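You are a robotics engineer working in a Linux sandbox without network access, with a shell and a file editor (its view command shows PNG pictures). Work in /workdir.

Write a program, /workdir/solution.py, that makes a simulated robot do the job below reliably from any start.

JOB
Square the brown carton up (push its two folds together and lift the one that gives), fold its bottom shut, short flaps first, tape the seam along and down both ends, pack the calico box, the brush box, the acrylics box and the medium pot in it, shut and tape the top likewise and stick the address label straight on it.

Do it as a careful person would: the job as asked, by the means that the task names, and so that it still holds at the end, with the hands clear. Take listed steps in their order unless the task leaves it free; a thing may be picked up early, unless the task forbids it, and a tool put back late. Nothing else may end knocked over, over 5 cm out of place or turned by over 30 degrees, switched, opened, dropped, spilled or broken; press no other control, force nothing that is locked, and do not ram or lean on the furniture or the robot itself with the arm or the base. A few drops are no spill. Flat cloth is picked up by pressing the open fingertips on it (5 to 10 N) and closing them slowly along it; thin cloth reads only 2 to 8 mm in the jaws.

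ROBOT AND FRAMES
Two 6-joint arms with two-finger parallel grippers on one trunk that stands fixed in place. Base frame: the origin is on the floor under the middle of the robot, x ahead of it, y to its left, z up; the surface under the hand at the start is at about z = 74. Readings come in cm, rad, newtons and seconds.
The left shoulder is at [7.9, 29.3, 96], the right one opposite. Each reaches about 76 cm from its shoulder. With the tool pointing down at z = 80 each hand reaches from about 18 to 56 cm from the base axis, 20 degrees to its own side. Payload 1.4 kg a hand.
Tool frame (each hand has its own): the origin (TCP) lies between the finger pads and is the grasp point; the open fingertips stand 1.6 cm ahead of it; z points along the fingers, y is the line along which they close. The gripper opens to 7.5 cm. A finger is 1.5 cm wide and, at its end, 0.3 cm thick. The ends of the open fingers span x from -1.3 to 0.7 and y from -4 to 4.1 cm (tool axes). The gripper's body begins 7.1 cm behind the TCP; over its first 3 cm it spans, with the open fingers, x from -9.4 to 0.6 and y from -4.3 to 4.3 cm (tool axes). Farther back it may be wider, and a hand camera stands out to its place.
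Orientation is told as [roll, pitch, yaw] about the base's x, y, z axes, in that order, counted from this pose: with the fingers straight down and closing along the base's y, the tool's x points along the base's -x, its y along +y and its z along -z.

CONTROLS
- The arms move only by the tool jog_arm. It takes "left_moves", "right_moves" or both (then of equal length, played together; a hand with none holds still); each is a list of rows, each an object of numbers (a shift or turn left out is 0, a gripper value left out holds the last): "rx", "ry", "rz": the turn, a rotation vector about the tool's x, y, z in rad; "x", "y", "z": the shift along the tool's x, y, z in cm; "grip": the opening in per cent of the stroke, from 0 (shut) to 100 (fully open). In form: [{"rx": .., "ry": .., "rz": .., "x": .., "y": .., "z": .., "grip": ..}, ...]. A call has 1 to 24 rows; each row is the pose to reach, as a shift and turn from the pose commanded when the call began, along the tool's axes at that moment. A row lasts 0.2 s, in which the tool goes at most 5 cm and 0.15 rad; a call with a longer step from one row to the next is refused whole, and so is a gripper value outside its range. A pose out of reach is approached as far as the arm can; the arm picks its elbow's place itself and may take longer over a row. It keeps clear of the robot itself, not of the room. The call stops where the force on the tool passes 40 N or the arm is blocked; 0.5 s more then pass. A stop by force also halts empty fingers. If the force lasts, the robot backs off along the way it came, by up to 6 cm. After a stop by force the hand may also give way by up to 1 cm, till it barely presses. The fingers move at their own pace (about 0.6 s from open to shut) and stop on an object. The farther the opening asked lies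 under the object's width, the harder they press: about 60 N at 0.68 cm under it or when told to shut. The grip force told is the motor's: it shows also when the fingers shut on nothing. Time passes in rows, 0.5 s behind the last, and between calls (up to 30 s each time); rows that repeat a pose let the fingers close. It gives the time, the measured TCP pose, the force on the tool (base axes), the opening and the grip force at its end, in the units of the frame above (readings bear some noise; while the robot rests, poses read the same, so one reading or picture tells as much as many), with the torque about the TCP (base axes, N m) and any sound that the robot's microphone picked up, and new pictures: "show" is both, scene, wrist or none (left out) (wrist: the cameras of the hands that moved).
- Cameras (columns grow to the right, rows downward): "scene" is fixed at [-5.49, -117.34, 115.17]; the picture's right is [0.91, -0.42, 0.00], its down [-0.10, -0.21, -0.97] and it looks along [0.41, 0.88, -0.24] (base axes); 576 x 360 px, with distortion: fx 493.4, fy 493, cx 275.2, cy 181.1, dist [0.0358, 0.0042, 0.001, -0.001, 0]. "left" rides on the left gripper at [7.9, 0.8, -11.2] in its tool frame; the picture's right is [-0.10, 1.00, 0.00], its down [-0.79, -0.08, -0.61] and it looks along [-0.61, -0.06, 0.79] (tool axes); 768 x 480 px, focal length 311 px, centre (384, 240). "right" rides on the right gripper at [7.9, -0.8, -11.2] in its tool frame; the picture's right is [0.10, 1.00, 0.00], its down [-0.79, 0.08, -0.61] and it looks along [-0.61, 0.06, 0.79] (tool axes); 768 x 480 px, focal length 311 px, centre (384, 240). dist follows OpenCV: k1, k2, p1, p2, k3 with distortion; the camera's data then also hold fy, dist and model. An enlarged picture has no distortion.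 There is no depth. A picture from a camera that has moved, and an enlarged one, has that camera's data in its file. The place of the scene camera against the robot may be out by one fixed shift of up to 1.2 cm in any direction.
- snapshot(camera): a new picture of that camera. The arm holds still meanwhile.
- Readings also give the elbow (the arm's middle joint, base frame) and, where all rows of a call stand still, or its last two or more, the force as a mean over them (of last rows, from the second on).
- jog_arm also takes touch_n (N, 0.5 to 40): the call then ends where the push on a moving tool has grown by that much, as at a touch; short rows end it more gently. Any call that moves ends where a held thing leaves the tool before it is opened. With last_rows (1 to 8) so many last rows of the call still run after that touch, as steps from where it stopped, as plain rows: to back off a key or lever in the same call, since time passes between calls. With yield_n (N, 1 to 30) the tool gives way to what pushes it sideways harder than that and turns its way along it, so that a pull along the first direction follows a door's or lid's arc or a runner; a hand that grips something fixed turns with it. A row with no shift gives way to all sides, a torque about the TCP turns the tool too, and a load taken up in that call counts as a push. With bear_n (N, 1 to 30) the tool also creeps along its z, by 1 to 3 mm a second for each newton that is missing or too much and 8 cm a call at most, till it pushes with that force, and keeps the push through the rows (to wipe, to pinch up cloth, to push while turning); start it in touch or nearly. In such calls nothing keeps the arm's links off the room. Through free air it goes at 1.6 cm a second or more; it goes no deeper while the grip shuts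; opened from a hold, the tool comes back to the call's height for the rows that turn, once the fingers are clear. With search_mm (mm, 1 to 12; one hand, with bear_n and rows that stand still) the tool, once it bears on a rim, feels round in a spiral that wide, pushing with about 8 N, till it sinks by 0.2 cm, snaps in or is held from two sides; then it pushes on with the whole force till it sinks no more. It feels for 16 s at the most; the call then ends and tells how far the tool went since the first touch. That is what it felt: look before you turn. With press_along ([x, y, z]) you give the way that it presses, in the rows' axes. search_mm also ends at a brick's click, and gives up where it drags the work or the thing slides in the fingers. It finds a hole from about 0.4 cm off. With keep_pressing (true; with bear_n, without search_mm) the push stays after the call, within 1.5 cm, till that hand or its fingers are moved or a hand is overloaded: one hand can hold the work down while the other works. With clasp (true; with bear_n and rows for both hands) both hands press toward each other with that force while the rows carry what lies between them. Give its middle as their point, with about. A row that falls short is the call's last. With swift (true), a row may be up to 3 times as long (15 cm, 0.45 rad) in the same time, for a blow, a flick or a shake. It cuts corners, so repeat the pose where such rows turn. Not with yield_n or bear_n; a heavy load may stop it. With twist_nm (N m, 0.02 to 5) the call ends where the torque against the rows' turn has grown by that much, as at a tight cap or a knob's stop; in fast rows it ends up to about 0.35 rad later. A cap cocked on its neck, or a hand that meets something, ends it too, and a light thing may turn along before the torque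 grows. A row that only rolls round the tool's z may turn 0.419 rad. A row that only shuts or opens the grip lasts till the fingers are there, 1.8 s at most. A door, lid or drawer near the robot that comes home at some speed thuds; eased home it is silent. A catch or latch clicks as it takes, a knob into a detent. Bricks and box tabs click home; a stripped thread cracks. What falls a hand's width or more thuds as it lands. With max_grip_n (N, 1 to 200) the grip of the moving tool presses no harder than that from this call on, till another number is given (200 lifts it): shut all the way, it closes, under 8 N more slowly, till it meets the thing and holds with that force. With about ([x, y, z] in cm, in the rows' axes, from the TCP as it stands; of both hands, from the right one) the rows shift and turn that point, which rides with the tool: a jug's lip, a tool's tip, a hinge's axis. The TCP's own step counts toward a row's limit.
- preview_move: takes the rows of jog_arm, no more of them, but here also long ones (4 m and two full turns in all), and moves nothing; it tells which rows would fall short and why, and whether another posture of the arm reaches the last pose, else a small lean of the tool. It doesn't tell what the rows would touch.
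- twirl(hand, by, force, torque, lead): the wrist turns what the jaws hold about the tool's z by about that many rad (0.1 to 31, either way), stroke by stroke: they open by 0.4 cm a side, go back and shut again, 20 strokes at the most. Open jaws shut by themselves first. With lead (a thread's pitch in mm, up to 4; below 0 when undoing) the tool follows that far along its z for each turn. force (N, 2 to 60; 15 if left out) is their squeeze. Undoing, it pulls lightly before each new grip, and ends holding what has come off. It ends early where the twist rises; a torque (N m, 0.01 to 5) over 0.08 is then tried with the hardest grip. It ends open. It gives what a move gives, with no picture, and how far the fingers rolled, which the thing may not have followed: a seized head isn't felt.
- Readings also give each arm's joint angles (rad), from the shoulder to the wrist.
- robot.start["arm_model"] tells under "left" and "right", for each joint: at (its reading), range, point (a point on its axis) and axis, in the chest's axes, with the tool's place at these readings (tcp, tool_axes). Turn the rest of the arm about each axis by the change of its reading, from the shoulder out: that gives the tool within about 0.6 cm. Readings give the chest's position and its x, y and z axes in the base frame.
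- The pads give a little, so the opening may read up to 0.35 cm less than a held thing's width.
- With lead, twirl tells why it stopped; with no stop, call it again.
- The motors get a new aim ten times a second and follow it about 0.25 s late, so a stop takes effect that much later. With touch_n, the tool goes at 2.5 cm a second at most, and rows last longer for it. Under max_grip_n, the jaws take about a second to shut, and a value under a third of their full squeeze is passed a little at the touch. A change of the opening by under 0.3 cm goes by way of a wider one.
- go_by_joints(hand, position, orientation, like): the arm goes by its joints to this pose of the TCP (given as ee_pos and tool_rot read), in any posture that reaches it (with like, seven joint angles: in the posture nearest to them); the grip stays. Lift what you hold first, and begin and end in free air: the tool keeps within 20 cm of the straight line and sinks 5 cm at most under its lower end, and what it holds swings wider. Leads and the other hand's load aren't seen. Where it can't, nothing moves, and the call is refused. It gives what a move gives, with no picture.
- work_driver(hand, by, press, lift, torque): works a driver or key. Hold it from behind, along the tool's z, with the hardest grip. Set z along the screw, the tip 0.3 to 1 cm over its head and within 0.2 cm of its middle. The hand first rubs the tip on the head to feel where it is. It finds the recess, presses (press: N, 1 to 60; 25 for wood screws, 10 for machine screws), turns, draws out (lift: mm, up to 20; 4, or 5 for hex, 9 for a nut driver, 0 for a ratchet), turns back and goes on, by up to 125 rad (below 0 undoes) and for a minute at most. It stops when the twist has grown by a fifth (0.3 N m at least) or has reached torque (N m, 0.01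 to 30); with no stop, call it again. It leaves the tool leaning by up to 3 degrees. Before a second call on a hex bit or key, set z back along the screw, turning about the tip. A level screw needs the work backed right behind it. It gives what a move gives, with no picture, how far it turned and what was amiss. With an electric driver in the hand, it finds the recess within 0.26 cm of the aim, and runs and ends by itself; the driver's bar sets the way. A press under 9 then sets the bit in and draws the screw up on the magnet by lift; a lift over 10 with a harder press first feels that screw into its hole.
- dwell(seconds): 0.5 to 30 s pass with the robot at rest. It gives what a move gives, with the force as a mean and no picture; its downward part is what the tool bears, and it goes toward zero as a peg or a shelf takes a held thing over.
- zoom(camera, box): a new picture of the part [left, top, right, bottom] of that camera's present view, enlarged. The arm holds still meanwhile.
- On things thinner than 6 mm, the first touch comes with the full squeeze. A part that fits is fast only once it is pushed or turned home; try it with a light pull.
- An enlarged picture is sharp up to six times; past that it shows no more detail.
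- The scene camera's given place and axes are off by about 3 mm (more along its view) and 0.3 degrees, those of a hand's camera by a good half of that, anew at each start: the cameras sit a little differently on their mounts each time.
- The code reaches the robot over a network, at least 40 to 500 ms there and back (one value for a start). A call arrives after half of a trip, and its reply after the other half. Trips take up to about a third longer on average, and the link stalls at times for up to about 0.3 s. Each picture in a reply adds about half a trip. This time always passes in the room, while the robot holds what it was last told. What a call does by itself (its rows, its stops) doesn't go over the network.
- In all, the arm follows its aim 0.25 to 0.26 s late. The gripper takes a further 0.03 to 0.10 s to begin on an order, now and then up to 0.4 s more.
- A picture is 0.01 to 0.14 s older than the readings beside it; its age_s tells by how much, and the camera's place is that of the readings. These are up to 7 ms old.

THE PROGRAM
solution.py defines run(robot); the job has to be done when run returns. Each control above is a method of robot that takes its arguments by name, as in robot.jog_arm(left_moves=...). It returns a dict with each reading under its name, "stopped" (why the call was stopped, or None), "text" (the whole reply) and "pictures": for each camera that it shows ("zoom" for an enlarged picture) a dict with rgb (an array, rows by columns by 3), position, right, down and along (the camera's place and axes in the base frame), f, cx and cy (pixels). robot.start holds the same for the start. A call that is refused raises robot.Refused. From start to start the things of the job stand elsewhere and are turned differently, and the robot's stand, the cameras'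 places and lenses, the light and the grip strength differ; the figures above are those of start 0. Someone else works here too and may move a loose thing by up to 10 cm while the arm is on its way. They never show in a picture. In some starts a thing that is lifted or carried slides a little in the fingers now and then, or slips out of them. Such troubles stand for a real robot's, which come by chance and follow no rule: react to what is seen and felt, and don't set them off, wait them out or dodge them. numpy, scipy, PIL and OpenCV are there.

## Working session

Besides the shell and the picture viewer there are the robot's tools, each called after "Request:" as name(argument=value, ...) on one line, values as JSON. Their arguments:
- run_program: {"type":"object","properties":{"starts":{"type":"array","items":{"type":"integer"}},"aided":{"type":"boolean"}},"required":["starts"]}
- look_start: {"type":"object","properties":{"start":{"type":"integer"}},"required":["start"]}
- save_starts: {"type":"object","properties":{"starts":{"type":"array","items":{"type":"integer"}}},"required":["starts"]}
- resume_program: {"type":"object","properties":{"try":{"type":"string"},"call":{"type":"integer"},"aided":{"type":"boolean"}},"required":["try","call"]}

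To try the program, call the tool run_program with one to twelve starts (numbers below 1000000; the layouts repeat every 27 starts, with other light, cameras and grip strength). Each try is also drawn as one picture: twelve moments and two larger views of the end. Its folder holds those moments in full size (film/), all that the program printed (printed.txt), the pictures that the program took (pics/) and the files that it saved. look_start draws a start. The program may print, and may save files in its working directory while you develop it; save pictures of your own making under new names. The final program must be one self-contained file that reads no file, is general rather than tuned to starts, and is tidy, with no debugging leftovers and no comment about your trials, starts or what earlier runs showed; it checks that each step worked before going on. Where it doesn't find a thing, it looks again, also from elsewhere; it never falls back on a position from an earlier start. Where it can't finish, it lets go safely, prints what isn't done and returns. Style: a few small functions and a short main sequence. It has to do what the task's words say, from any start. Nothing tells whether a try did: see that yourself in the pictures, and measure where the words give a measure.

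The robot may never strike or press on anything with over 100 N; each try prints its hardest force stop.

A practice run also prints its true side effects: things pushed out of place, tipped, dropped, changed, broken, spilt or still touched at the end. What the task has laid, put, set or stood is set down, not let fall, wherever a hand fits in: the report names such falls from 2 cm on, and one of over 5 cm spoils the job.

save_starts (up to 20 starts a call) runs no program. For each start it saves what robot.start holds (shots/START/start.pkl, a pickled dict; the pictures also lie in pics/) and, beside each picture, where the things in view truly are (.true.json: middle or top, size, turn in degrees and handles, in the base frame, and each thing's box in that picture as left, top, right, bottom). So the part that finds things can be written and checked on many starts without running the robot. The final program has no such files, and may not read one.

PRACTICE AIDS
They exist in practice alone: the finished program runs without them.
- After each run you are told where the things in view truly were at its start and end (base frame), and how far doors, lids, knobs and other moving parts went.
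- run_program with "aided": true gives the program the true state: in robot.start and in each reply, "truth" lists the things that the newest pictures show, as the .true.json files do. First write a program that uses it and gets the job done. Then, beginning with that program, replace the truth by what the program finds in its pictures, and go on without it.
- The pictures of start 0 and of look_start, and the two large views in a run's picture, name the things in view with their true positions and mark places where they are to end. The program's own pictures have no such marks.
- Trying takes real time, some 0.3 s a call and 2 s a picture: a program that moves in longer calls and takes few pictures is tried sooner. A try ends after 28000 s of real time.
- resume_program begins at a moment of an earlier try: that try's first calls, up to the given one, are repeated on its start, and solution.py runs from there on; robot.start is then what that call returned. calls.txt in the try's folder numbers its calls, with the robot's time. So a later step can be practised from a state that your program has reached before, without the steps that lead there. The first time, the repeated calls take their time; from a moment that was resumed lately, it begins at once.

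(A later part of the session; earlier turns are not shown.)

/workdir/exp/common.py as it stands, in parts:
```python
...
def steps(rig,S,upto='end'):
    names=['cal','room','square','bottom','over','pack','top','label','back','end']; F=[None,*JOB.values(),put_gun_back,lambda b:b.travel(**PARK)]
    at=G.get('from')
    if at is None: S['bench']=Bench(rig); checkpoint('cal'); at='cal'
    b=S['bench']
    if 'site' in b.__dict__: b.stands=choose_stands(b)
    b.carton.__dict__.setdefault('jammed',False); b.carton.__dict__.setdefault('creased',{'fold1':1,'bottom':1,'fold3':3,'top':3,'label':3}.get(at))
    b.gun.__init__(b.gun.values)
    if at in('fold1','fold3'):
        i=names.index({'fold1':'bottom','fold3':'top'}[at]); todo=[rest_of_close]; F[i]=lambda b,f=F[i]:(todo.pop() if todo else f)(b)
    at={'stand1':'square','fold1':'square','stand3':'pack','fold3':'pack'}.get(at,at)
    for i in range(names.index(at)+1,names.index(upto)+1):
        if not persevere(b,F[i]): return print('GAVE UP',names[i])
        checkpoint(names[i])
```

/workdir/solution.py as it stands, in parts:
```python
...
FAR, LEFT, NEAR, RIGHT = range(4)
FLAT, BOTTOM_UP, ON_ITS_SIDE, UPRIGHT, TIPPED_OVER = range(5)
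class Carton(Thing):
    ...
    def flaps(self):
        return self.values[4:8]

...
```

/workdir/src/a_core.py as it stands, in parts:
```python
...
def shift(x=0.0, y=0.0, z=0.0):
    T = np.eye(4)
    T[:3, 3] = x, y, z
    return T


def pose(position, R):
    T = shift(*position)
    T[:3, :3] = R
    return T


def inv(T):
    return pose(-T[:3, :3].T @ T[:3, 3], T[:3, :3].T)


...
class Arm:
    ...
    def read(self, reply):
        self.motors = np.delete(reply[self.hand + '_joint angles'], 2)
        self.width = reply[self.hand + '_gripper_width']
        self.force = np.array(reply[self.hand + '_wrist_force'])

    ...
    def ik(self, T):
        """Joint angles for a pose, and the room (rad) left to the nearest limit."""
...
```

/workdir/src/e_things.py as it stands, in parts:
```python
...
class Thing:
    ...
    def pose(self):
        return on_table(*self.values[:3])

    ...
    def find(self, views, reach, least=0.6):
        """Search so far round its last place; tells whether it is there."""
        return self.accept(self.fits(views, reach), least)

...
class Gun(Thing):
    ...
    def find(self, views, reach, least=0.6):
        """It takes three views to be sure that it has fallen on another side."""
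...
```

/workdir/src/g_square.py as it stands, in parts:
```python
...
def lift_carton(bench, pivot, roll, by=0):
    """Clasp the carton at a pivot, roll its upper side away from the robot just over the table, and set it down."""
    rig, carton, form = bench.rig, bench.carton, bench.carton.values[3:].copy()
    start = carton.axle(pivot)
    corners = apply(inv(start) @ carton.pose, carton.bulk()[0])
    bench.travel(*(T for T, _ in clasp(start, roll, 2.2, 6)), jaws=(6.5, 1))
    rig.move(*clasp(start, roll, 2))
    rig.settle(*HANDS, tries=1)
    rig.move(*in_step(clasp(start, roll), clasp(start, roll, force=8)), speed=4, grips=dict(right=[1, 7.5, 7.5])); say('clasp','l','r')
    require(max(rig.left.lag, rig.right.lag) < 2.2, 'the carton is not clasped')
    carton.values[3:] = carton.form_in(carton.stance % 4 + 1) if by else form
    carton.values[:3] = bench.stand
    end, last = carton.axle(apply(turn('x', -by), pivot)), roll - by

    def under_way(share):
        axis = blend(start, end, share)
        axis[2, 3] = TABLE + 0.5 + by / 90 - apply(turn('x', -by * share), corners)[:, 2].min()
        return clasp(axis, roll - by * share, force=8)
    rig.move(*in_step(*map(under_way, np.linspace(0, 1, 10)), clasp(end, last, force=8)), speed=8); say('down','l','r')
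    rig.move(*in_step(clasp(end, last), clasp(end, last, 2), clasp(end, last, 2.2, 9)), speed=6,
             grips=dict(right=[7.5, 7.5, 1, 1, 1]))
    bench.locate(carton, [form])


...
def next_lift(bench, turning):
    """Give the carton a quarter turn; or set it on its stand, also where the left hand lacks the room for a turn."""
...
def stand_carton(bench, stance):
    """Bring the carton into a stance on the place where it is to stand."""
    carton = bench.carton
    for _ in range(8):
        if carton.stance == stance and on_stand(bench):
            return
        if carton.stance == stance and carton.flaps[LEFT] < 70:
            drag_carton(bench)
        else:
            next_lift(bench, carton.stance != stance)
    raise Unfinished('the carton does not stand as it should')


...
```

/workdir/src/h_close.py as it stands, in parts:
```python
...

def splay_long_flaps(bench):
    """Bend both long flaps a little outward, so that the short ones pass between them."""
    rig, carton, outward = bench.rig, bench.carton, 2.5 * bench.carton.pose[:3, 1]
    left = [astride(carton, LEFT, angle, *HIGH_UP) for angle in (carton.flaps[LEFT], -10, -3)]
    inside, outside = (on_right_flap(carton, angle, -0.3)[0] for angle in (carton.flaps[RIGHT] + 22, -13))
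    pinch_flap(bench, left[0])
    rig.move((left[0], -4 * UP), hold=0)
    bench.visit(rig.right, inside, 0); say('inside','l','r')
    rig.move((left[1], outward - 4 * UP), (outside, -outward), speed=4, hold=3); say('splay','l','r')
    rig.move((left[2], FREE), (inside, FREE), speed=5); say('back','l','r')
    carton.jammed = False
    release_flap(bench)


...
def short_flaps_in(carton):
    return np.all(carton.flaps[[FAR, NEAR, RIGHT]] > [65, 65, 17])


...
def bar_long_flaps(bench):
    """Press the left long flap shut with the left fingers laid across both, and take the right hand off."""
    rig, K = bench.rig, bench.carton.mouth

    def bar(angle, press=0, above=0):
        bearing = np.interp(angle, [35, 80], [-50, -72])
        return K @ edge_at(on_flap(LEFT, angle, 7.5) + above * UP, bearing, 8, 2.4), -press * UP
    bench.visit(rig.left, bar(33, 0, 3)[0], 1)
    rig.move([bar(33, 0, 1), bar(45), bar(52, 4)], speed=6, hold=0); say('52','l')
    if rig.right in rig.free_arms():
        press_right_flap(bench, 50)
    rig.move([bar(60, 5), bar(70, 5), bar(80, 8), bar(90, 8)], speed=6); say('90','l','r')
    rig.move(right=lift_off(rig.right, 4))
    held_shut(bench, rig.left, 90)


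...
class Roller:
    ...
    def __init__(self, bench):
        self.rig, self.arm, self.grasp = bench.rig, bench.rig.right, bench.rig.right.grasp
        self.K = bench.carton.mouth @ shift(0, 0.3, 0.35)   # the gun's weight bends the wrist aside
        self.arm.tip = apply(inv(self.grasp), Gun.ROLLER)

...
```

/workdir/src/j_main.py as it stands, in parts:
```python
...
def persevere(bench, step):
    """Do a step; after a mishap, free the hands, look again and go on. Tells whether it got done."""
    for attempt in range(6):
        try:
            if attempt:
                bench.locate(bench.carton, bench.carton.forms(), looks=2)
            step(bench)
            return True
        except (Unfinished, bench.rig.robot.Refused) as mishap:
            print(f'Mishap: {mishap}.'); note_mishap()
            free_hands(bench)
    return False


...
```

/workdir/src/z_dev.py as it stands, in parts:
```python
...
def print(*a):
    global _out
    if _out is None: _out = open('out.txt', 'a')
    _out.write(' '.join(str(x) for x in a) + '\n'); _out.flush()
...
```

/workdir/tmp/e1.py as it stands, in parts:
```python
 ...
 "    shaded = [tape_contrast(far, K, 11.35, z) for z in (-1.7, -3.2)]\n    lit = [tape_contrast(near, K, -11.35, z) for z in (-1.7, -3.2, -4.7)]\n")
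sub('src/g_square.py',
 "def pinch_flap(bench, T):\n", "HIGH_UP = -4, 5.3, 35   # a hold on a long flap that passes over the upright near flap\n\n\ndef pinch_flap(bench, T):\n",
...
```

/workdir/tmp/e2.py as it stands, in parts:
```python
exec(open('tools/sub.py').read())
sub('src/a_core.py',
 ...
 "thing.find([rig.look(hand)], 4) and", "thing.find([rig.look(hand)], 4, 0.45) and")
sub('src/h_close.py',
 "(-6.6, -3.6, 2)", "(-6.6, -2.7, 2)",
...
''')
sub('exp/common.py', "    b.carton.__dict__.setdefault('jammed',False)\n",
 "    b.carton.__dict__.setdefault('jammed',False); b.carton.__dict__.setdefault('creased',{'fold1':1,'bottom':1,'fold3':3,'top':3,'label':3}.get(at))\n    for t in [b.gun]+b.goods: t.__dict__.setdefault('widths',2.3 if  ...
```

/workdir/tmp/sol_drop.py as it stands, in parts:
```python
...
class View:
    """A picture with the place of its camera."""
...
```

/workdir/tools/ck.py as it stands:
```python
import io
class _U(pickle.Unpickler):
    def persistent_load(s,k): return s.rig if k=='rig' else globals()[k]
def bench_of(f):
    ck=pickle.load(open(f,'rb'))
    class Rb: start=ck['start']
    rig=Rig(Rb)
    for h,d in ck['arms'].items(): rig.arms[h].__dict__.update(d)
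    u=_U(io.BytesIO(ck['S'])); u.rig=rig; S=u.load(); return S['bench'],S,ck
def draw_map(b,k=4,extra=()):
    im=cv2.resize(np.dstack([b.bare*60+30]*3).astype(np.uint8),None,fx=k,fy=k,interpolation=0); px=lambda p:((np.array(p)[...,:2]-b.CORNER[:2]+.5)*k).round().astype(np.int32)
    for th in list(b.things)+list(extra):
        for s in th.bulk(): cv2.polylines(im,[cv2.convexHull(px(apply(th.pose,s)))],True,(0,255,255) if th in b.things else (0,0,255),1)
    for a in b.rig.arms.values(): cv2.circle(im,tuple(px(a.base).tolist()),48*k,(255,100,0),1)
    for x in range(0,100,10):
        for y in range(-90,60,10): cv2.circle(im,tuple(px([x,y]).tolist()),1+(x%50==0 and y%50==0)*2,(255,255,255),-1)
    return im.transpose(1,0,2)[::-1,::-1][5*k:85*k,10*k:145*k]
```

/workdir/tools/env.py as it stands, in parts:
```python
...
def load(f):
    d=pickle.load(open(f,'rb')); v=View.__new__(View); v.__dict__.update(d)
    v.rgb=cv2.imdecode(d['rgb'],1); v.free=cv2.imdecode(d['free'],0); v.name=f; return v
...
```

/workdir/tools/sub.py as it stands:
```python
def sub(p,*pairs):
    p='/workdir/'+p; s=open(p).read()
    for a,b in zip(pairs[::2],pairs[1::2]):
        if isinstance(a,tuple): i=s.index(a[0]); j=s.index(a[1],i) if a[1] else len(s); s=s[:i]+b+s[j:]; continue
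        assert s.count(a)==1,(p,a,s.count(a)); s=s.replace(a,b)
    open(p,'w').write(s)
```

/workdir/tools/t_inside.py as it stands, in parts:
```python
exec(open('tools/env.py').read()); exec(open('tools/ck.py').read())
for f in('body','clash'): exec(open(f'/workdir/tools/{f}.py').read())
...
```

View /workdir/tmp/m.png

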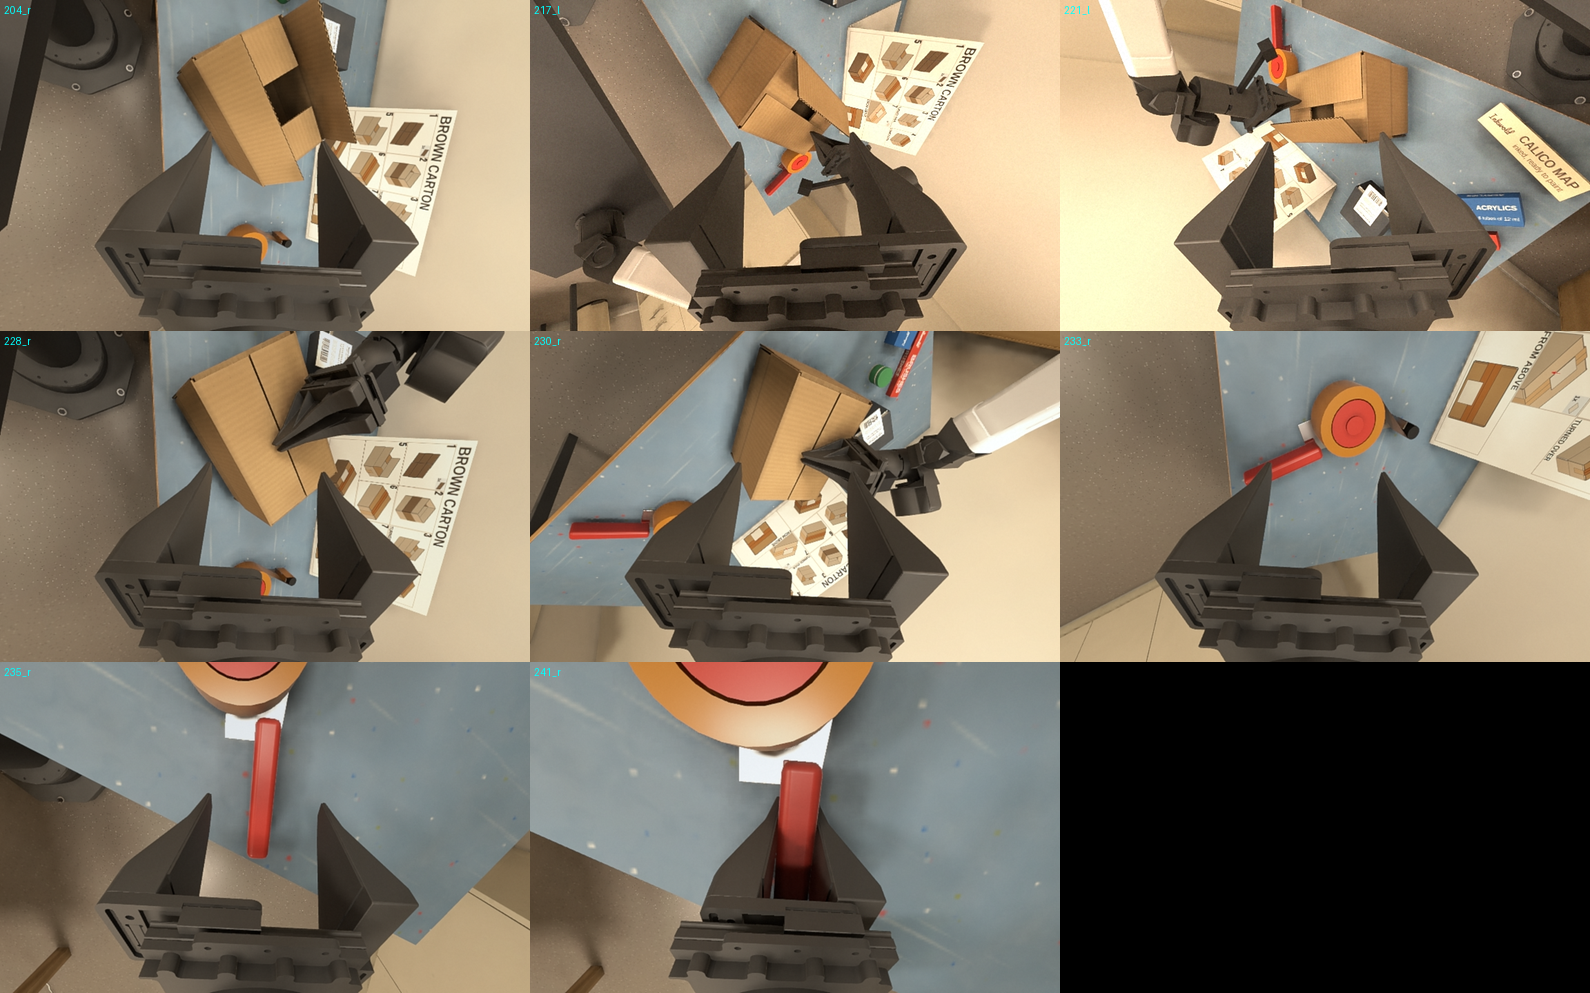

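```bash
cd /workdir && ls runs/124_start183/pics | grep png | sed 's/_right.png/r/;s/_left.png/l/' | tr '\n' ' ' | cut -c150-; ./lg 124:183 254 286 130;  ./pm 124:183 276 345 4 400; ./lg 118:156 183 196 130
```

```text
9r 072r 075l 079l 092l 094r 103r 113r 130r 141r 152r 155r 158r 172r 175r 194r 204r 217l 221l 228r 230r 233r 235r 241r 277_zoom.png 290r 294r 297l 298_zoom.png 303r 305l 308r 311r 314l 316r 318r 327r 329r 330_zoom.png 337r 339l 341r 344r 347l 350r 352r 360r 362r 363_zoom.png 370r 372l 374r 377r 380l 393r 395r 397r 406r 408r 409_zoom.png 415r 417l 419r 422r 426l 428r 430r 438r 440r 441_zoom.png 448r 450l 452r 455r 458l 471r 473r 475r 483r 485r 486_zoom.png 
[254] find carton  s0.77 45.4,-17.4,-40.4,89.3 89,54,87,51 err -.2,-.1,.0,-.6 90 F 87 52 87 52
Mishap: the tape does not cover the seam and both ends.
   at [254] close_carton
[262] find carton  s0.82 45.7,-17.6,-40.0,89.2 91,53,94,54 err .1,-.3,.5,-.7 90 F 87 52 87 52
[264] find carton  s0.86 45.9,-17.4,-39.8,89.5 86,53,98,52 err .3,0,.6,-.4 90 F 87 52 87 52
tape 29,39,29,40,67,63,63,57,48,46,16,38,12,13,1,1,1
[270] find carton  s0.76 45.6,-17.3,-40.1,90.5 79,53,87,50 err 0,.0,.4,.6 90 F 87 52 87 52
[272] find tape g  s0.87 57.9,-50.6,40.6  err -.2,.0,-.4
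[274] find carton  s0.86 45.7,-17.5,-40.1,89.6 85,53,95,53 err .1,-.1,.3,-.3 90 F 87 52 87 52
[276] 52 l d-.4,-.6,-2.0 F-2,2,-2 | C-.4,.3 y-1 W90 F 89 74 89 52
[278] first l d-.8,-.2,-4.2 F-0,1,1 r d-.4,1.1,1.3 F1,-0,-12 | C-.7,-.1 y1 W90 F 90 90 90 76
[279] 90 l d0,.8,.1 F1,-2,-9 r d-.3,.1,1.1 F1,1,-13 | C-.6,-1.1 y0 W89 F 90 90 90 78
[284] find carton  s0.64 44.5,-17.9,-39.8,89.1 90,89,93,56 err .1,.1,-.4,-.2 89 F 90 90 90 53
   tip 1.3,-.5,.2
Mishap: the flaps are not held shut.
   at [284] close_carton>bar_long_flaps>held_shut
[185] 14.5,-5.0,8.0 r d-.6,-.7,-1.2 F-0,-1,3 | C-.1,-.1 y1
[186] 12.6,-5.0,5.0 r d.4,-.3,-.7 F-1,-1,2 | C-.1,-.1 y1
[187] 12.7,-5.0,5.0,-5.0,0.0 r d.4,-.2,-.6 F-6,-2,3 | C-.1,-.1 y1
[188] 12.7,-4.6,5.0,-5.0,0.0 r d.3,-.2,-.6 F-5,-1,3 | C-.1,-.1 y1
[189] 13.0,-0.8,5.0,-5.0,0.0 r d.0,-.5,-.6 F-5,-1,2 | C-.1,-.1 y1 <rip, rip>
[190] 13.0,-0.4,5.0,-5.0,0.0 r d.2,-.7,-.8 F-5,-1,2 | C-.1,-.1 y1
[191] 13.0,2.4,2.0 r d-.1,-.3,-.4 F-0,-0,0 | C-.1,-.1 y1
[192] 8.9,2.3,.0,.0,.0 r d-.1,-.3,-.6 F0,-0,1 | C-.1,-.1 y1
[193] 9.0,2.7,.0,.0,.0 r d-.5,-.4,-.8 F0,-1,2 | C-.1,-.1 y1
[194] 9.0,1.0,.0 r d-.3,.1,.3 F0,0,0 | C-.1,-.1 y1
[195] 8.7,1.3,.0,-.3,-7.0 r d0,.1,-.2 F-1,-0,-7 | C-.1,-.1 y1 W91 F 90 90 90 90 <rip>
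[196] 5.7,1.1,10.0,-0.5,-7.0 r d1.0,0,.1 F-1,0,-7 | C-.1,-.1 y1 <rip>
```

View /workdir/tmp/m.png

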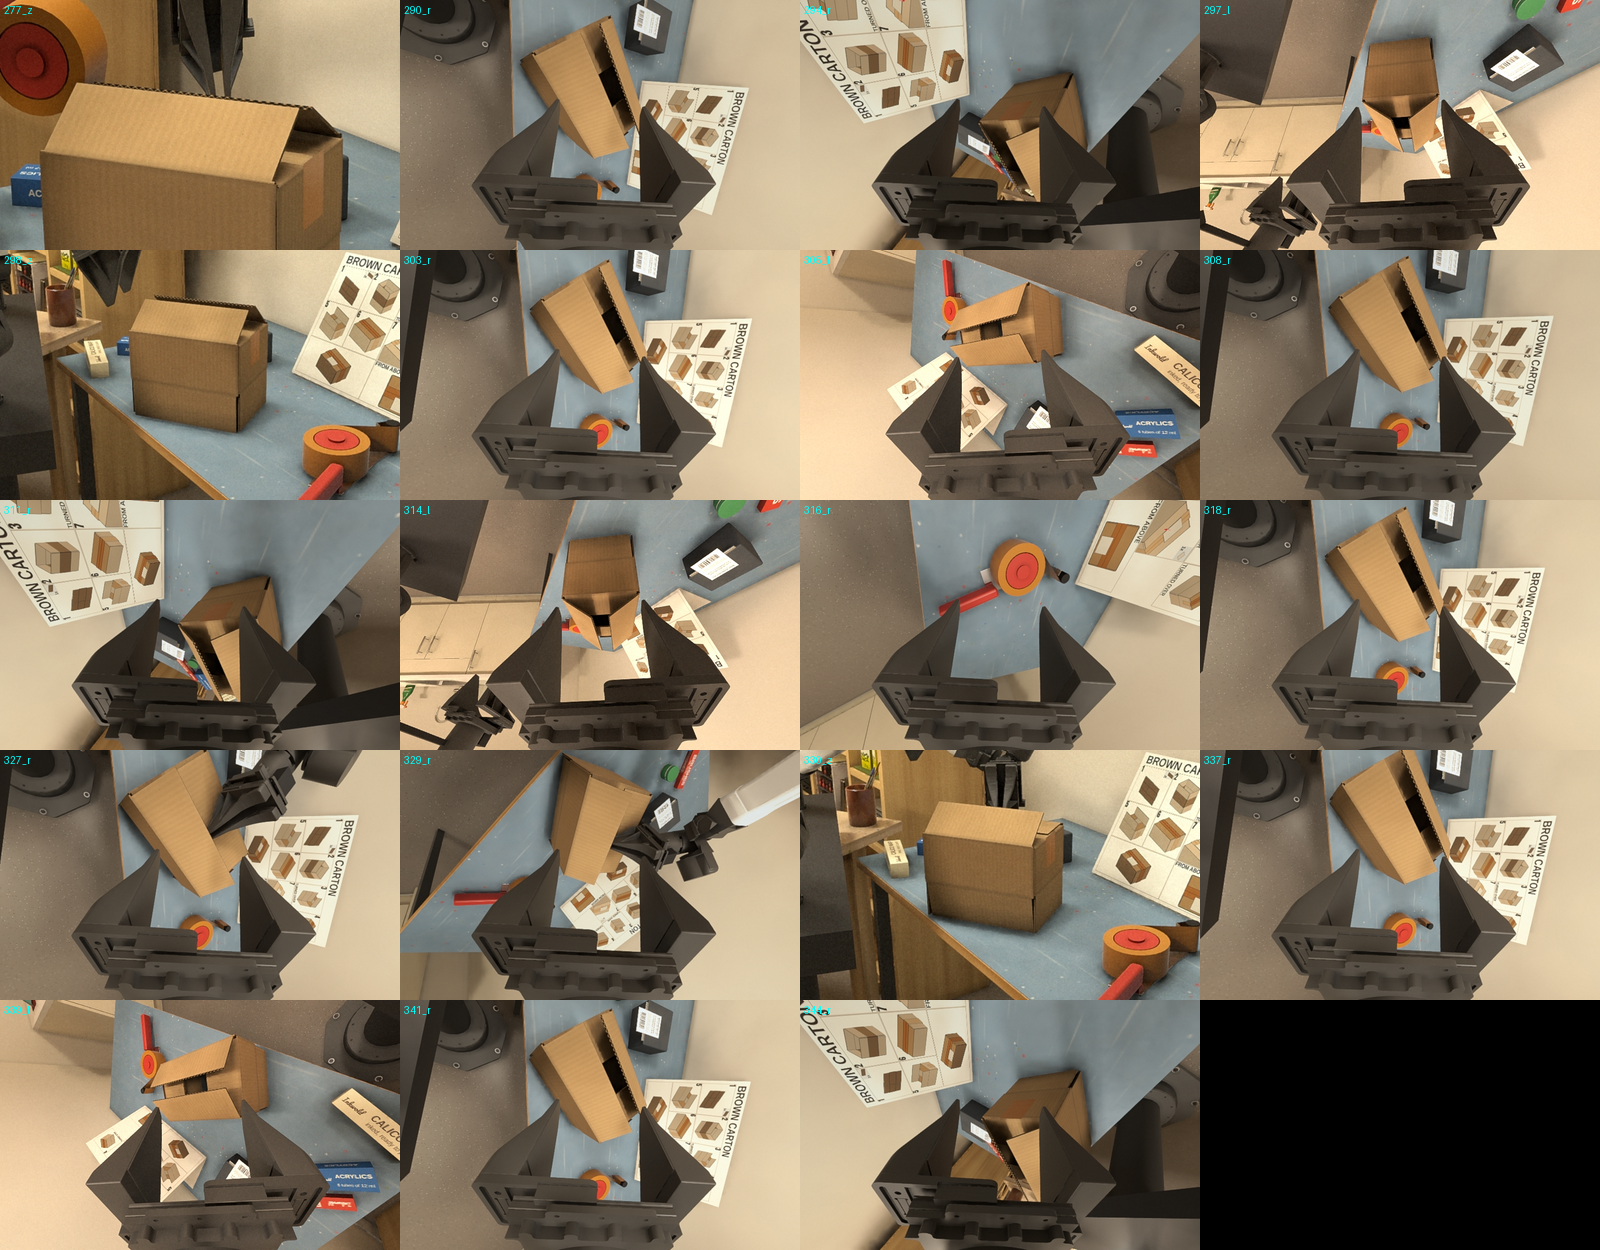

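```bash
cd /workdir && python3 - <<'E'
exec(open('tools/sub.py').read())
sub('src/h_close.py','[bar(33, 0, 1), bar(45), bar(52, 4)]','[bar(33, 0, 1), bar(45, 1)]','[bar(60, 5), bar(70, 5)','[bar(52, 4), bar(60, 5), bar(70, 5)')
E
sed -n '/^class View/,/def project/p' src/*.py | head -30
cat > tools/refit.py <<'E'
# refit.py CK RUNDIR pics... : carton fit in unaided pictures with a dev run's calibration
exec(open('tools/env.py').read()); exec(open('tools/ck.py').read())
import json,glob,sys
from PIL import Image
b,S,ck=bench_of(sys.argv[1]); d=sys.argv[2]
def cam(j): return pose(j['position'],Rotation.from_matrix(np.array([j['right'],j['down'],j['along']]).T).as_matrix())
def view_of(n):
    f=glob.glob(f'{d}/pics/{int(n):03d}_*.png')[0]; j=json.load(open(f[:-3]+'json')); j['rgb']=np.array(Image.open(f).convert('RGB')); a=b.rig.arms[f.split('_')[-1][:-4]]
    s=a.side; nom=pose([7.9,-.8*s,-11.2],Rotation.from_matrix(np.array([[.1*s,1,0],[-.79,.08*s,-.61],[-.61,.06*s,.79]]).T).as_matrix())
    a.motors=a.sent=a.ik(shift(*a.drift)@cam(j)@inv(nom))[0]; return View(j,a)
for n in sys.argv[3:]:
    c=b.carton; c.values=np.r_[b.stands[0],90,0,0,0,0,1]; v=view_of(n)
    for k in range(2): ok=c.find([v],12)
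    print(n,ok,c.hunch.round(1))
E
python3 tools/refit.py runs/124_start183/ck_stand1.pkl runs/123_start183 132 154 165 179 196 206 237 2>&1 | tail -8;  python3 tools/refit.py runs/124_start183/ck_stand1.pkl runs/124_start183 152 175 | tail -2; ./lg 124:183 88 126 120; grep -h " far l" runs/11[0-8]_*/out.txt | sed 's/.*|//' | awk '{print $2,$3,$5}' | tr '\n' ';' | cut -c1-1200
```

```text
class View:
    """A picture with the place of its camera."""

    def __init__(self, picture, arm=None):
        self.rgb, self.arm = picture['rgb'], arm
        self.K = np.array([[picture['f'], 0, picture['cx'] - 0.5],
                           [0, picture.get('fy', picture['f']), picture['cy'] - 0.5], [0, 0, 1]])
        self.free = np.full(self.rgb.shape[:2], 255, np.uint8)
        if arm is None:
            self.T = pose(picture['position'], np.array([picture['right'], picture['down'], picture['along']]).T)
            if 'dist' in picture:
                self.rgb = cv2.undistort(self.rgb, self.K, np.array(picture['dist'], float))
        else:
            self.motors, self.grey = arm.joints - arm.offset, arm.grey
            self.T = arm.pose @ arm.camera
            self.mask_gripper(arm)

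    def mask_gripper(self, arm):
        half = arm.width / 2
        finger = np.array([[x, half + y, z] for xs, ys, z in (((-1.5, 0.9), (-0.3, 0.7), 2.0),
                                                            ((-9.4, 1.0), (-0.3, 2.2), -6.5))
                           for x in xs for y in ys])
        body = [[x, y, z] for x in (-9.4, 1.0) for y in (-max(half + 2.2, 4.4), max(half + 2.2, 4.4))
                for z in (-6.6, -12)]
        for part in (finger, finger * [1, -1, 1], body):
            paint(self.free, self.project(apply(arm.pose, part)), 0)

    def project(self, points):
132 True [ 45.6 -14.  -41.   86.6   1.3   0.6   2.7   0.3   1. ]
154 True [ 45.6 -13.9 -41.   86.7   0.4   0.6   2.7   0.    1. ]
165 True [ 45.4  -9.7 -19.4  66.9   1.   -0.2   2.7  -1.4   1. ]
179 True [ 46.6 -15.2 -41.   72.4   2.3  -0.4   2.2  -1.3   1. ]
196 True [ 47.7 -16.  -40.9  79.6   2.4  -0.6   2.1  -1.7   1. ]
206 True [ 51.8 -20.6 -44.4  79.6  -1.8  -1.2   2.6  -1.1   1. ]
237 True [ 46.2 -16.1 -41.9  84.   -1.3  -0.6   2.   -1.7   1. ]
152 True [ 45.5 -14.2 -41.2  91.1   1.3   0.5   3.9   0.2   1. ]
175 True [ 45.6 -14.1 -41.3  91.2   1.5   0.3   3.9  -0.2   1. ]
[90] find carton  s0.94 50.5,-25.0,-98.1,32.7
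   [93] !! stopped in row 10 (left hand): blocked
   [94] !! stopped in row 16 (left hand): blocked
   [95] !! stopped in row 24 (left hand): blocked
   [96] !! stopped in row 3 (left hand): blocked
[96] over l d-.2,.2,0 F-2,-3,4 r d.1,.1,.6 F2,-1,3 | C-11.6,1.4 y-3 W135
   [98] !! stopped in row 13 (left hand): blocked
[103] find carton  s0.88 52.3,-18.5,-100.7,90.9
== checkpoint square at call 103, 247 s, real 267
[108] clasp l d.5,.1,.3 F7,-0,1 r d-.3,-.1,-.1 F-7,-0,1 | C-.1,.2 y-1 W92
[109] down l d.3,-1.1,.5 F8,1,0 r d-.1,.3,.2 F-8,-1,0 | C-.2,0 y3 t1  W86
[112] find carton  s0.83 45.6,-14.6,-38.7,87.1
[117] clasp l d.3,.1,.5 F8,-0,1 r d0,-.4,-.6 F-9,-0,0 | C.1,-.4 y-0 W87
[118] down l d-.3,.1,-.7 F10,-1,1 r d-.7,.0,-.1 F-6,0,-1 | C-.6,.3 y1 W91 F 1 0 2 0
[122] find carton  s0.92 45.7,-14.1,-41.0,91.0 1,0,3,-1 err .2,.3,.4,.2 91 F 1 0 2 0
[124] find tape g  s0.89 67.2,-60.4,13.0  err .2,-.1,-1.0
y-0 W90 113;y-1 t89 F;y-2 W91 117;y-1 W91 117;y1 W91 113;y-1 W90 122;y1 W92 113;y3 W88 120;y0 W92 111;y-1 W91 113;y-1 W91 108;y-1 W92 116;y-0 W90 118;y0 W90 113;y-0 W90 111;y-1 W90 108;F 111 1;y1 W90 108;y-0 W91 119;y0 W91 110;y-0 W88 128;y1 W88 117;y2 W92 109;y-2 W92 115;y-1 W88 106;y-1 W91 117;y1 W92 113;y-0 W90 118;y-0 W91 3;y0 W91 3;y1 W91 3;y1 W91 3;y1 W91 3;y1  ;y-0 W90 121;y2 W92 113;y-1 W92 115;y0 W91 110;y-1 W89 116;y1 W92 3;y1  ;y1 W92 3;y1  ;y1  ;y-0 W89 118;y-0 W89 117;y0 W91 3;y1 W91 113;y-1 W90 113;y0 W91 108;y-1 W91 118;y0 W91 110;y-1 W90 118;y-0 W90 112;y-1 W90 114;y2 W92 110;y-1 W89 119;y0 W91 3;y1 W91 113;y-1 W90 108;y-0 W90 118;y-0 W90 113;y-1 W91 114;y0 W91 113;y-1 W91 117;y2 W92 113;y-1 W90 114;y0 W89 112;y-2 W89 111;y-1 W90 112;y-0 W90 110;y-1 W92 112;y-1 W90 112;y-1 W90 115;y-1 W91 113;y-0 W90 119;y-0 W89 123;y-0 W90 113;y-1 W91 114;y0 W91 107;y-0 W90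 111;y-1 W90 107;y-0 W89 120;y1 W92 110;y-1 W91 118;y1 W91 110;y-1 W90 114;y-1 W91 110;y1 W88 121;y-0 W91 100;y-1 W91 117;y0 W90 121;y1 W91 106;
```

```bash
cd /workdir && python3 - <<'E'
exec(open('tools/sub.py').read())
sub('src/g_square.py','''    carton.values[:3] = bench.stand
    end, last''','''    carton.values[:4] = *bench.stand, 90
    end, last''')
sub('src/h_close.py','''        splay_long_flaps(bench)
    if carton.flaps[FAR] < 50:''','''        splay_long_flaps(bench)
    for tolerance in (2.2, 3):
        if carton.stance == BOTTOM_UP and not short_flaps_in(carton) and abs(carton.values[3] - 90) > tolerance:
            next_lift(bench, False)   # the two left fingers set its end square
    if carton.flaps[FAR] < 50:''')
sub('src/j_main.py','range(6)','range(8)')
sub('exp/common.py',"    b.gun.__init__(b.gun.values)\n","    b.gun.__init__(b.gun.values); b.__dict__.setdefault('lowered',None)\n")
E
./go end && ./dryall 183 133 | grep -v "LR\|lean \|rK"; grep -h "^style" tmp/d/*.txt; ./final && cp solution.py bak/solution_125.py && cp -r src bak/src_125
```

```text
22:07:07
set_walls blockl n=2: 183: -1.0 F13, 133: 1.1 F13
fold_flaps>roll_right_flap lC n=2: 133: 0.0 body-carton4, 183: 0.0 body-carton4
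close_carton>bar_long_flaps lC n=2: 133: -0.2 body-carton4, 183: -0.2 body-carton4
push_folds>follow lE n=1: 183: -0.4 body-addre1
next_lift>lift_carton lC n=1: 183: -1.3 body-carton5
carry>take rT n=1: 183: 0.7 cam-table
carry>put_down rT n=1: 183: 0.7 cam-table
put_down>let_go rT n=1: 183: 0.7 cam-table
next_lift>lift_carton lE n=1: 183: 0.6 cam-calic0
style cal 0.0,0.0,0.0,-12.0 [35.5 -2.3 30. ]
style bru .0,.0,.0,.0 [36.5  6.3 11.1]
style acr 0.0,2.8,-20.0,12.0 [27.4 18.4 68.6]
style med 20.0,-0.0,0.0,0.0 [37.   2.2 30. ]
style cal 0.0,0.0,-10.0,0.0 [28.6 12.7 89.6]
style bru 0.0,0.0,0.0,-12.0 [37.3  2.2 30. ]
style acr .0,1.4,.0,.0 [37.3  2.2 30. ]
style med 20.0,-0.0,0.0,0.0 [37.3  2.2 30. ]
2048 lines; longest 129 ; over 120: 13
```

Request:
run_program(starts=[189,190,191,192,193,194,196,197,209,210,214,222])

```text
start 189: the program ran to its end; ended at 1402 s after 536 calls; force stops 0; side effects: none; picture: runs/125_start189/film.png
truly, at the start (base frame, cm): brown carton middle [52.0, -15.9, 74.2], turned -97.0 degrees; calico box middle [40.8, 2.0, 75.8], turned 14.0 degrees; brown carton inside top [47.8, -15.3, 81.8], turned -97.0 degrees; brush box middle [42.7, 11.3, 75.0], turned 22.0 degrees; acrylics box middle [30.5, 20.4, 75.7], turned 176.0 degrees; medium pot middle [58.1, 25.1, 75.9], turned -75.0 degrees; address label middle [61.5, 11.3, 81.5], turned -99.0 degrees; used round brush middle [24.1, 53.8, 84.1], turned -45.0 degrees; used flat brush middle [25.1, 54.1, 84.6], turned -45.0 degrees; used filbert brush middle [25.2, 55.3, 83.6], turned -45.0 degrees; brown brush pot middle [23.3, 55.9, 80.2], turned -45.0 degrees; brown carton left bottom flap middle [44.3, -11.3, 74.8], turned to 0.0 degrees (shut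 90.0, open 0.0); brown carton front bottom flap middle [43.4, -14.8, 74.2], turned to 0.0 degrees (shut 90.0, open 0.0); brown carton back bottom flap middle [41.5, -29.6, 75.1], turned to 0.0 degrees (shut 90.0, open 0.0); brown carton left wall middle [52.5, -12.4, 74.8], turned to 2.0 degrees (shut 90.0, open 0.0); brown carton right bottom flap middle [41.5, -33.2, 74.4], turned to -0.0 degrees (shut 90.0, open 0.0)
truly, at the end (base frame, cm): brown carton middle [53.0, -10.3, 79.0], turned -40.0 degrees; address label middle [49.6, -12.3, 84.0], turned -130.0 degrees; used round brush middle [24.1, 53.8, 84.1], turned -45.0 degrees; used flat brush middle [25.1, 54.1, 84.6], turned -45.0 degrees; used filbert brush middle [25.2, 55.3, 83.6], turned -45.0 degrees; brown brush pot middle [23.3, 55.9, 80.2], turned -45.0 degrees; brown carton back top flap middle [45.6, -19.3, 83.8], turned to 89.9 degrees (shut 90.0, open 0.0); brown carton back wall middle [43.1, -22.2, 79.0], turned to 90.8 degrees (shut 90.0, open 0.0); brown carton left top flap middle [42.5, -11.4, 83.4], turned to 90.0 degrees (shut 90.0, open 0.0); brown carton right top flap middle [53.6, -21.1, 83.4], turned to 90.0 degrees (shut 90.0, open 0.0); brown carton back bottom flap middle [45.6, -19.3, 74.2], turned to 90.0 degrees (shut 90.0, open 0.0); brown carton front top flap middle [50.5, -13.2, 83.8], turned to 90.3 degrees (shut 90.0, open 0.0); brown carton left wall middle [39.5, -9.0, 79.0], turned to 89.2 degrees (shut 90.0, open 0.0); brown carton right wall middle [56.5, -23.5, 79.0], turned to 89.2 degrees (shut 90.0, open 0.0)
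truly, parts that move: brown carton left bottom flap turns from 90 (shut) to 0 (open) degrees: 0 at the start, 0 to 113.5 on the way, 89.7 at the end; brown carton front bottom flap turns from 90 (shut) to 0 (open) degrees: 0 at the start, 0 to 90.3 on the way, 90 at the end; brown carton back bottom flap turns from 90 (shut) to 0 (open) degrees: 0 at the start, 0 to 90.3 on the way, 90 at the end; brown carton left wall turns from 90 (shut) to 0 (open) degrees: 2 at the start, 2 to 135 on the way, 89.2 at the end; brown carton right bottom flap turns from 90 (shut) to 0 (open) degrees: -0 at the start, -0 to 119.9 on the way, 89.7 at the end; brown carton back wall turns from 90 (shut) to 0 (open) degrees: 178 at the start, 45 to 178 on the way, 90.8 at the end; brown carton left top flap turns from 90 (shut) to 0 (open) degrees: 0 at the start, -1.4 to 111.7 on the way, 90 at the end; brown carton front top flap turns from 90 (shut) to 0 (open) degrees: 0 at the start, -1.4 to 90.3 on the way, 90.3 at the end
The carton is packed, taped and labelled.

start 190: the program ran to its end; ended at 1944 s after 827 calls; force stops 0; side effects: none; picture: runs/125_start190/film.png
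truly, at the start (base frame, cm): brown carton middle [52.3, -15.9, 74.2], turned -78.0 degrees; calico box middle [35.0, -1.7, 75.8], turned 29.0 degrees; brown carton inside top [48.1, -16.8, 81.8], turned -78.0 degrees; brush box middle [35.4, 5.4, 75.0], turned 13.0 degrees; acrylics box middle [26.8, 19.9, 75.7], turned -138.0 degrees; medium pot middle [38.7, 26.0, 75.9], turned -125.0 degrees; address label middle [45.8, 15.9, 81.5], turned -57.0 degrees; label feeder middle [49.0, 17.9, 77.7], turned -57.0 degrees; brown carton left bottom flap middle [43.5, -14.2, 74.8], turned to 0.0 degrees (shut 90.0, open 0.0); brown carton front bottom flap middle [43.8, -17.7, 74.2], turned to 0.0 degrees (shut 90.0, open 0.0); brown carton left wall middle [51.5, -12.5, 74.8], turned to 2.0 degrees (shut 90.0, open 0.0); brown carton back bottom flap middle [47.0, -32.4, 75.1], turned to 0.0 degrees (shut 90.0, open 0.0); brown carton right bottom flap middle [48.1, -35.7, 74.4], turned to -0.0 degrees (shut 90.0, open 0.0); brown carton left top flap middle [59.6, -10.8, 74.8], turned to 0.0 degrees (shut 90.0, open 0.0); brown carton back wall middle [55.4, -30.6, 75.1], turned to 178.0 degrees (shut 90.0, open 0.0); brown carton front top flap middle [60.7, -14.1, 74.2], turned to 0.0 degrees (shut 90.0, open 0.0)
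truly, at the end (base frame, cm): brown carton middle [53.7, -12.1, 79.0], turned -37.0 degrees; address label middle [49.5, -13.6, 84.0], turned -126.0 degrees; brown carton back top flap middle [46.4, -21.1, 83.8], turned to 89.9 degrees (shut 90.0, open 0.0); brown carton back wall middle [44.1, -24.1, 79.0], turned to 88.1 degrees (shut 90.0, open 0.0); brown carton left top flap middle [42.9, -13.8, 83.4], turned to 89.8 degrees (shut 90.0, open 0.0); brown carton right top flap middle [54.9, -22.4, 83.4], turned to 89.8 degrees (shut 90.0, open 0.0); brown carton left wall middle [39.9, -11.5, 79.0], turned to 91.9 degrees (shut 90.0, open 0.0); brown carton front top flap middle [51.4, -15.2, 83.8], turned to 90.2 degrees (shut 90.0, open 0.0); brown carton back bottom flap middle [46.4, -21.1, 74.2], turned to 90.0 degrees (shut 90.0, open 0.0); label feeder middle [49.0, 17.9, 77.7], turned -57.0 degrees
truly, parts that move: brown carton left bottom flap turns from 90 (shut) to 0 (open) degrees: 0 at the start, 0 to 104.6 on the way, 89.7 at the end; brown carton front bottom flap turns from 90 (shut) to 0 (open) degrees: 0 at the start, -1.1 to 90.3 on the way, 90 at the end; brown carton left wall turns from 90 (shut) to 0 (open) degrees: 2 at the start, 2 to 135 on the way, 91.9 at the end; brown carton back bottom flap turns from 90 (shut) to 0 (open) degrees: 0 at the start, -3.3 to 90.3 on the way, 90 at the end; brown carton right bottom flap turns from 90 (shut) to 0 (open) degrees: -0 at the start, -0 to 117.9 on the way, 89.7 at the end; brown carton left top flap turns from 90 (shut) to 0 (open) degrees: 0 at the start, -1.7 to 112.7 on the way, 89.8 at the end; brown carton back wall turns from 90 (shut) to 0 (open) degrees: 178 at the start, 45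 to 178 on the way, 88.1 at the end; brown carton front top flap turns from 90 (shut) to 0 (open) degrees: 0 at the start, -1.3 to 90.3 on the way, 90.2 at the end
Mishap: the tape does not cover the seam and both ends.
Mishap: the tape does not cover the seam and both ends.
Mishap: the tape does not cover the seam and both ends.
The carton is packed, taped and labelled.

start 191: the program ran to its end; ended at 1930 s after 739 calls; force stops 1, the hardest at 40 N; side effects: none; picture: runs/125_start191/film.png
truly, at the start (base frame, cm): brown carton middle [46.9, -5.2, 74.2], turned -77.0 degrees; calico box middle [37.0, 10.6, 75.8], turned 12.0 degrees; brown carton inside top [42.8, -6.1, 81.8], turned -77.0 degrees; brush box middle [33.8, 16.9, 75.0], turned 14.0 degrees; acrylics box middle [24.0, 24.3, 75.7], turned -137.0 degrees; medium pot middle [39.2, 31.8, 75.9], turned 147.0 degrees; address label middle [48.4, 24.1, 81.5], turned -55.0 degrees; brown carton left bottom flap middle [38.0, -3.6, 74.8], turned to 0.0 degrees (shut 90.0, open 0.0); brown carton front bottom flap middle [38.4, -7.1, 74.2], turned to 0.0 degrees (shut 90.0, open 0.0); label feeder middle [51.5, 26.2, 77.7], turned -55.0 degrees; brown carton back bottom flap middle [41.8, -21.7, 75.1], turned to 0.0 degrees (shut 90.0, open 0.0); brown carton left wall middle [46.1, -1.8, 74.8], turned to 2.0 degrees (shut 90.0, open 0.0); brown carton right bottom flap middle [42.9, -25.1, 74.4], turned to -0.0 degrees (shut 90.0, open 0.0); brown carton back wall middle [50.2, -19.8, 75.1], turned to 178.0 degrees (shut 90.0, open 0.0); brown carton left top flap middle [54.1, 0.1, 74.8], turned to 0.0 degrees (shut 90.0, open 0.0); brown carton right wall middle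 [51.0, -23.2, 74.4], turned to 2.0 degrees (shut 90.0, open 0.0)
truly, at the end (base frame, cm): brown carton middle [43.4, -25.7, 86.4], turned -37.0 degrees; calico box middle [37.0, 10.6, 75.8], turned 12.0 degrees; brown carton inside top [47.9, -19.5, 90.6], turned -37.0 degrees; brush box middle [33.8, 16.9, 75.0], turned 14.0 degrees; acrylics box middle [24.0, 24.3, 75.7], turned -137.0 degrees; medium pot middle [39.2, 31.8, 75.9], turned 147.0 degrees; address label middle [48.4, 24.1, 81.5], turned -55.0 degrees; brown carton front bottom flap middle [45.6, -22.6, 91.2], turned to 90.1 degrees (shut 90.0, open 0.0); brown carton left bottom flap middle [41.9, -15.0, 90.8], turned to 89.8 degrees (shut 90.0, open 0.0); brown carton right bottom flap middle [53.6, -23.9, 90.8], turned to 89.8 degrees (shut 90.0, open 0.0); brown carton left wall middle [38.8, -12.8, 86.4], turned to 91.4 degrees (shut 90.0, open 0.0); brown carton front top flap middle [43.4, -25.6, 77.8], turned to 1.4 degrees (shut 90.0, open 0.0); brown carton back bottom flap middle [49.9, -16.2, 91.2], turned to 89.8 degrees (shut 90.0, open 0.0); used round brush middle [17.0, 60.8, 84.1], turned -45.0 degrees; used flat brush middle [18.0, 61.2, 84.6], turned -45.0 degrees; used filbert brush middle [18.1, 62.4, 83.6], turned -45.0 degrees
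truly, parts that move: brown carton left bottom flap turns from 90 (shut) to 0 (open) degrees: 0 at the start, 0 to 109.7 on the way, 89.8 at the end; brown carton front bottom flap turns from 90 (shut) to 0 (open) degrees: 0 at the start, -7.5 to 90.3 on the way, 90.1 at the end; brown carton back bottom flap turns from 90 (shut) to 0 (open) degrees: 0 at the start, -9.1 to 90.1 on the way, 89.8 at the end; brown carton left wall turns from 90 (shut) to 0 (open) degrees: 2 at the start, 2 to 135 on the way, 91.4 at the end; brown carton right bottom flap turns from 90 (shut) to 0 (open) degrees: -0 at the start, -0 to 112.4 on the way, 89.8 at the end; brown carton back wall turns from 90 (shut) to 0 (open) degrees: 178 at the start, 45 to 178 on the way, 88.6 at the end; brown carton left top flap turns from 90 (shut) to 0 (open) degrees: 0 at the start, 0 to 0 on the way, 0 at the end; brown carton right wall turns from 90 (shut) to 0 (open) degrees: 2 at the start, 2 to 135 on the way, 91.4 at the end
Mishap: a short flap does not fold.
Mishap: the tape does not cover the seam and both ends.
Mishap: the tape does not cover the seam and both ends.
Mishap: the tape does not cover the seam and both ends.
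Mishap: the tape does not cover the seam and both ends.
Mishap: the tape does not cover the seam and both ends.
Mishap: the tape does not cover the seam and both ends.
Mishap: the tape does not cover the seam and both ends.
Not done: fold and tape its bottom, turn it over, pack the goods, fold and tape its top, stick the label on.

start 192: the program ran to its end; ended at 1275 s after 554 calls; force stops 0; side effects: none; picture: runs/125_start192/film.png
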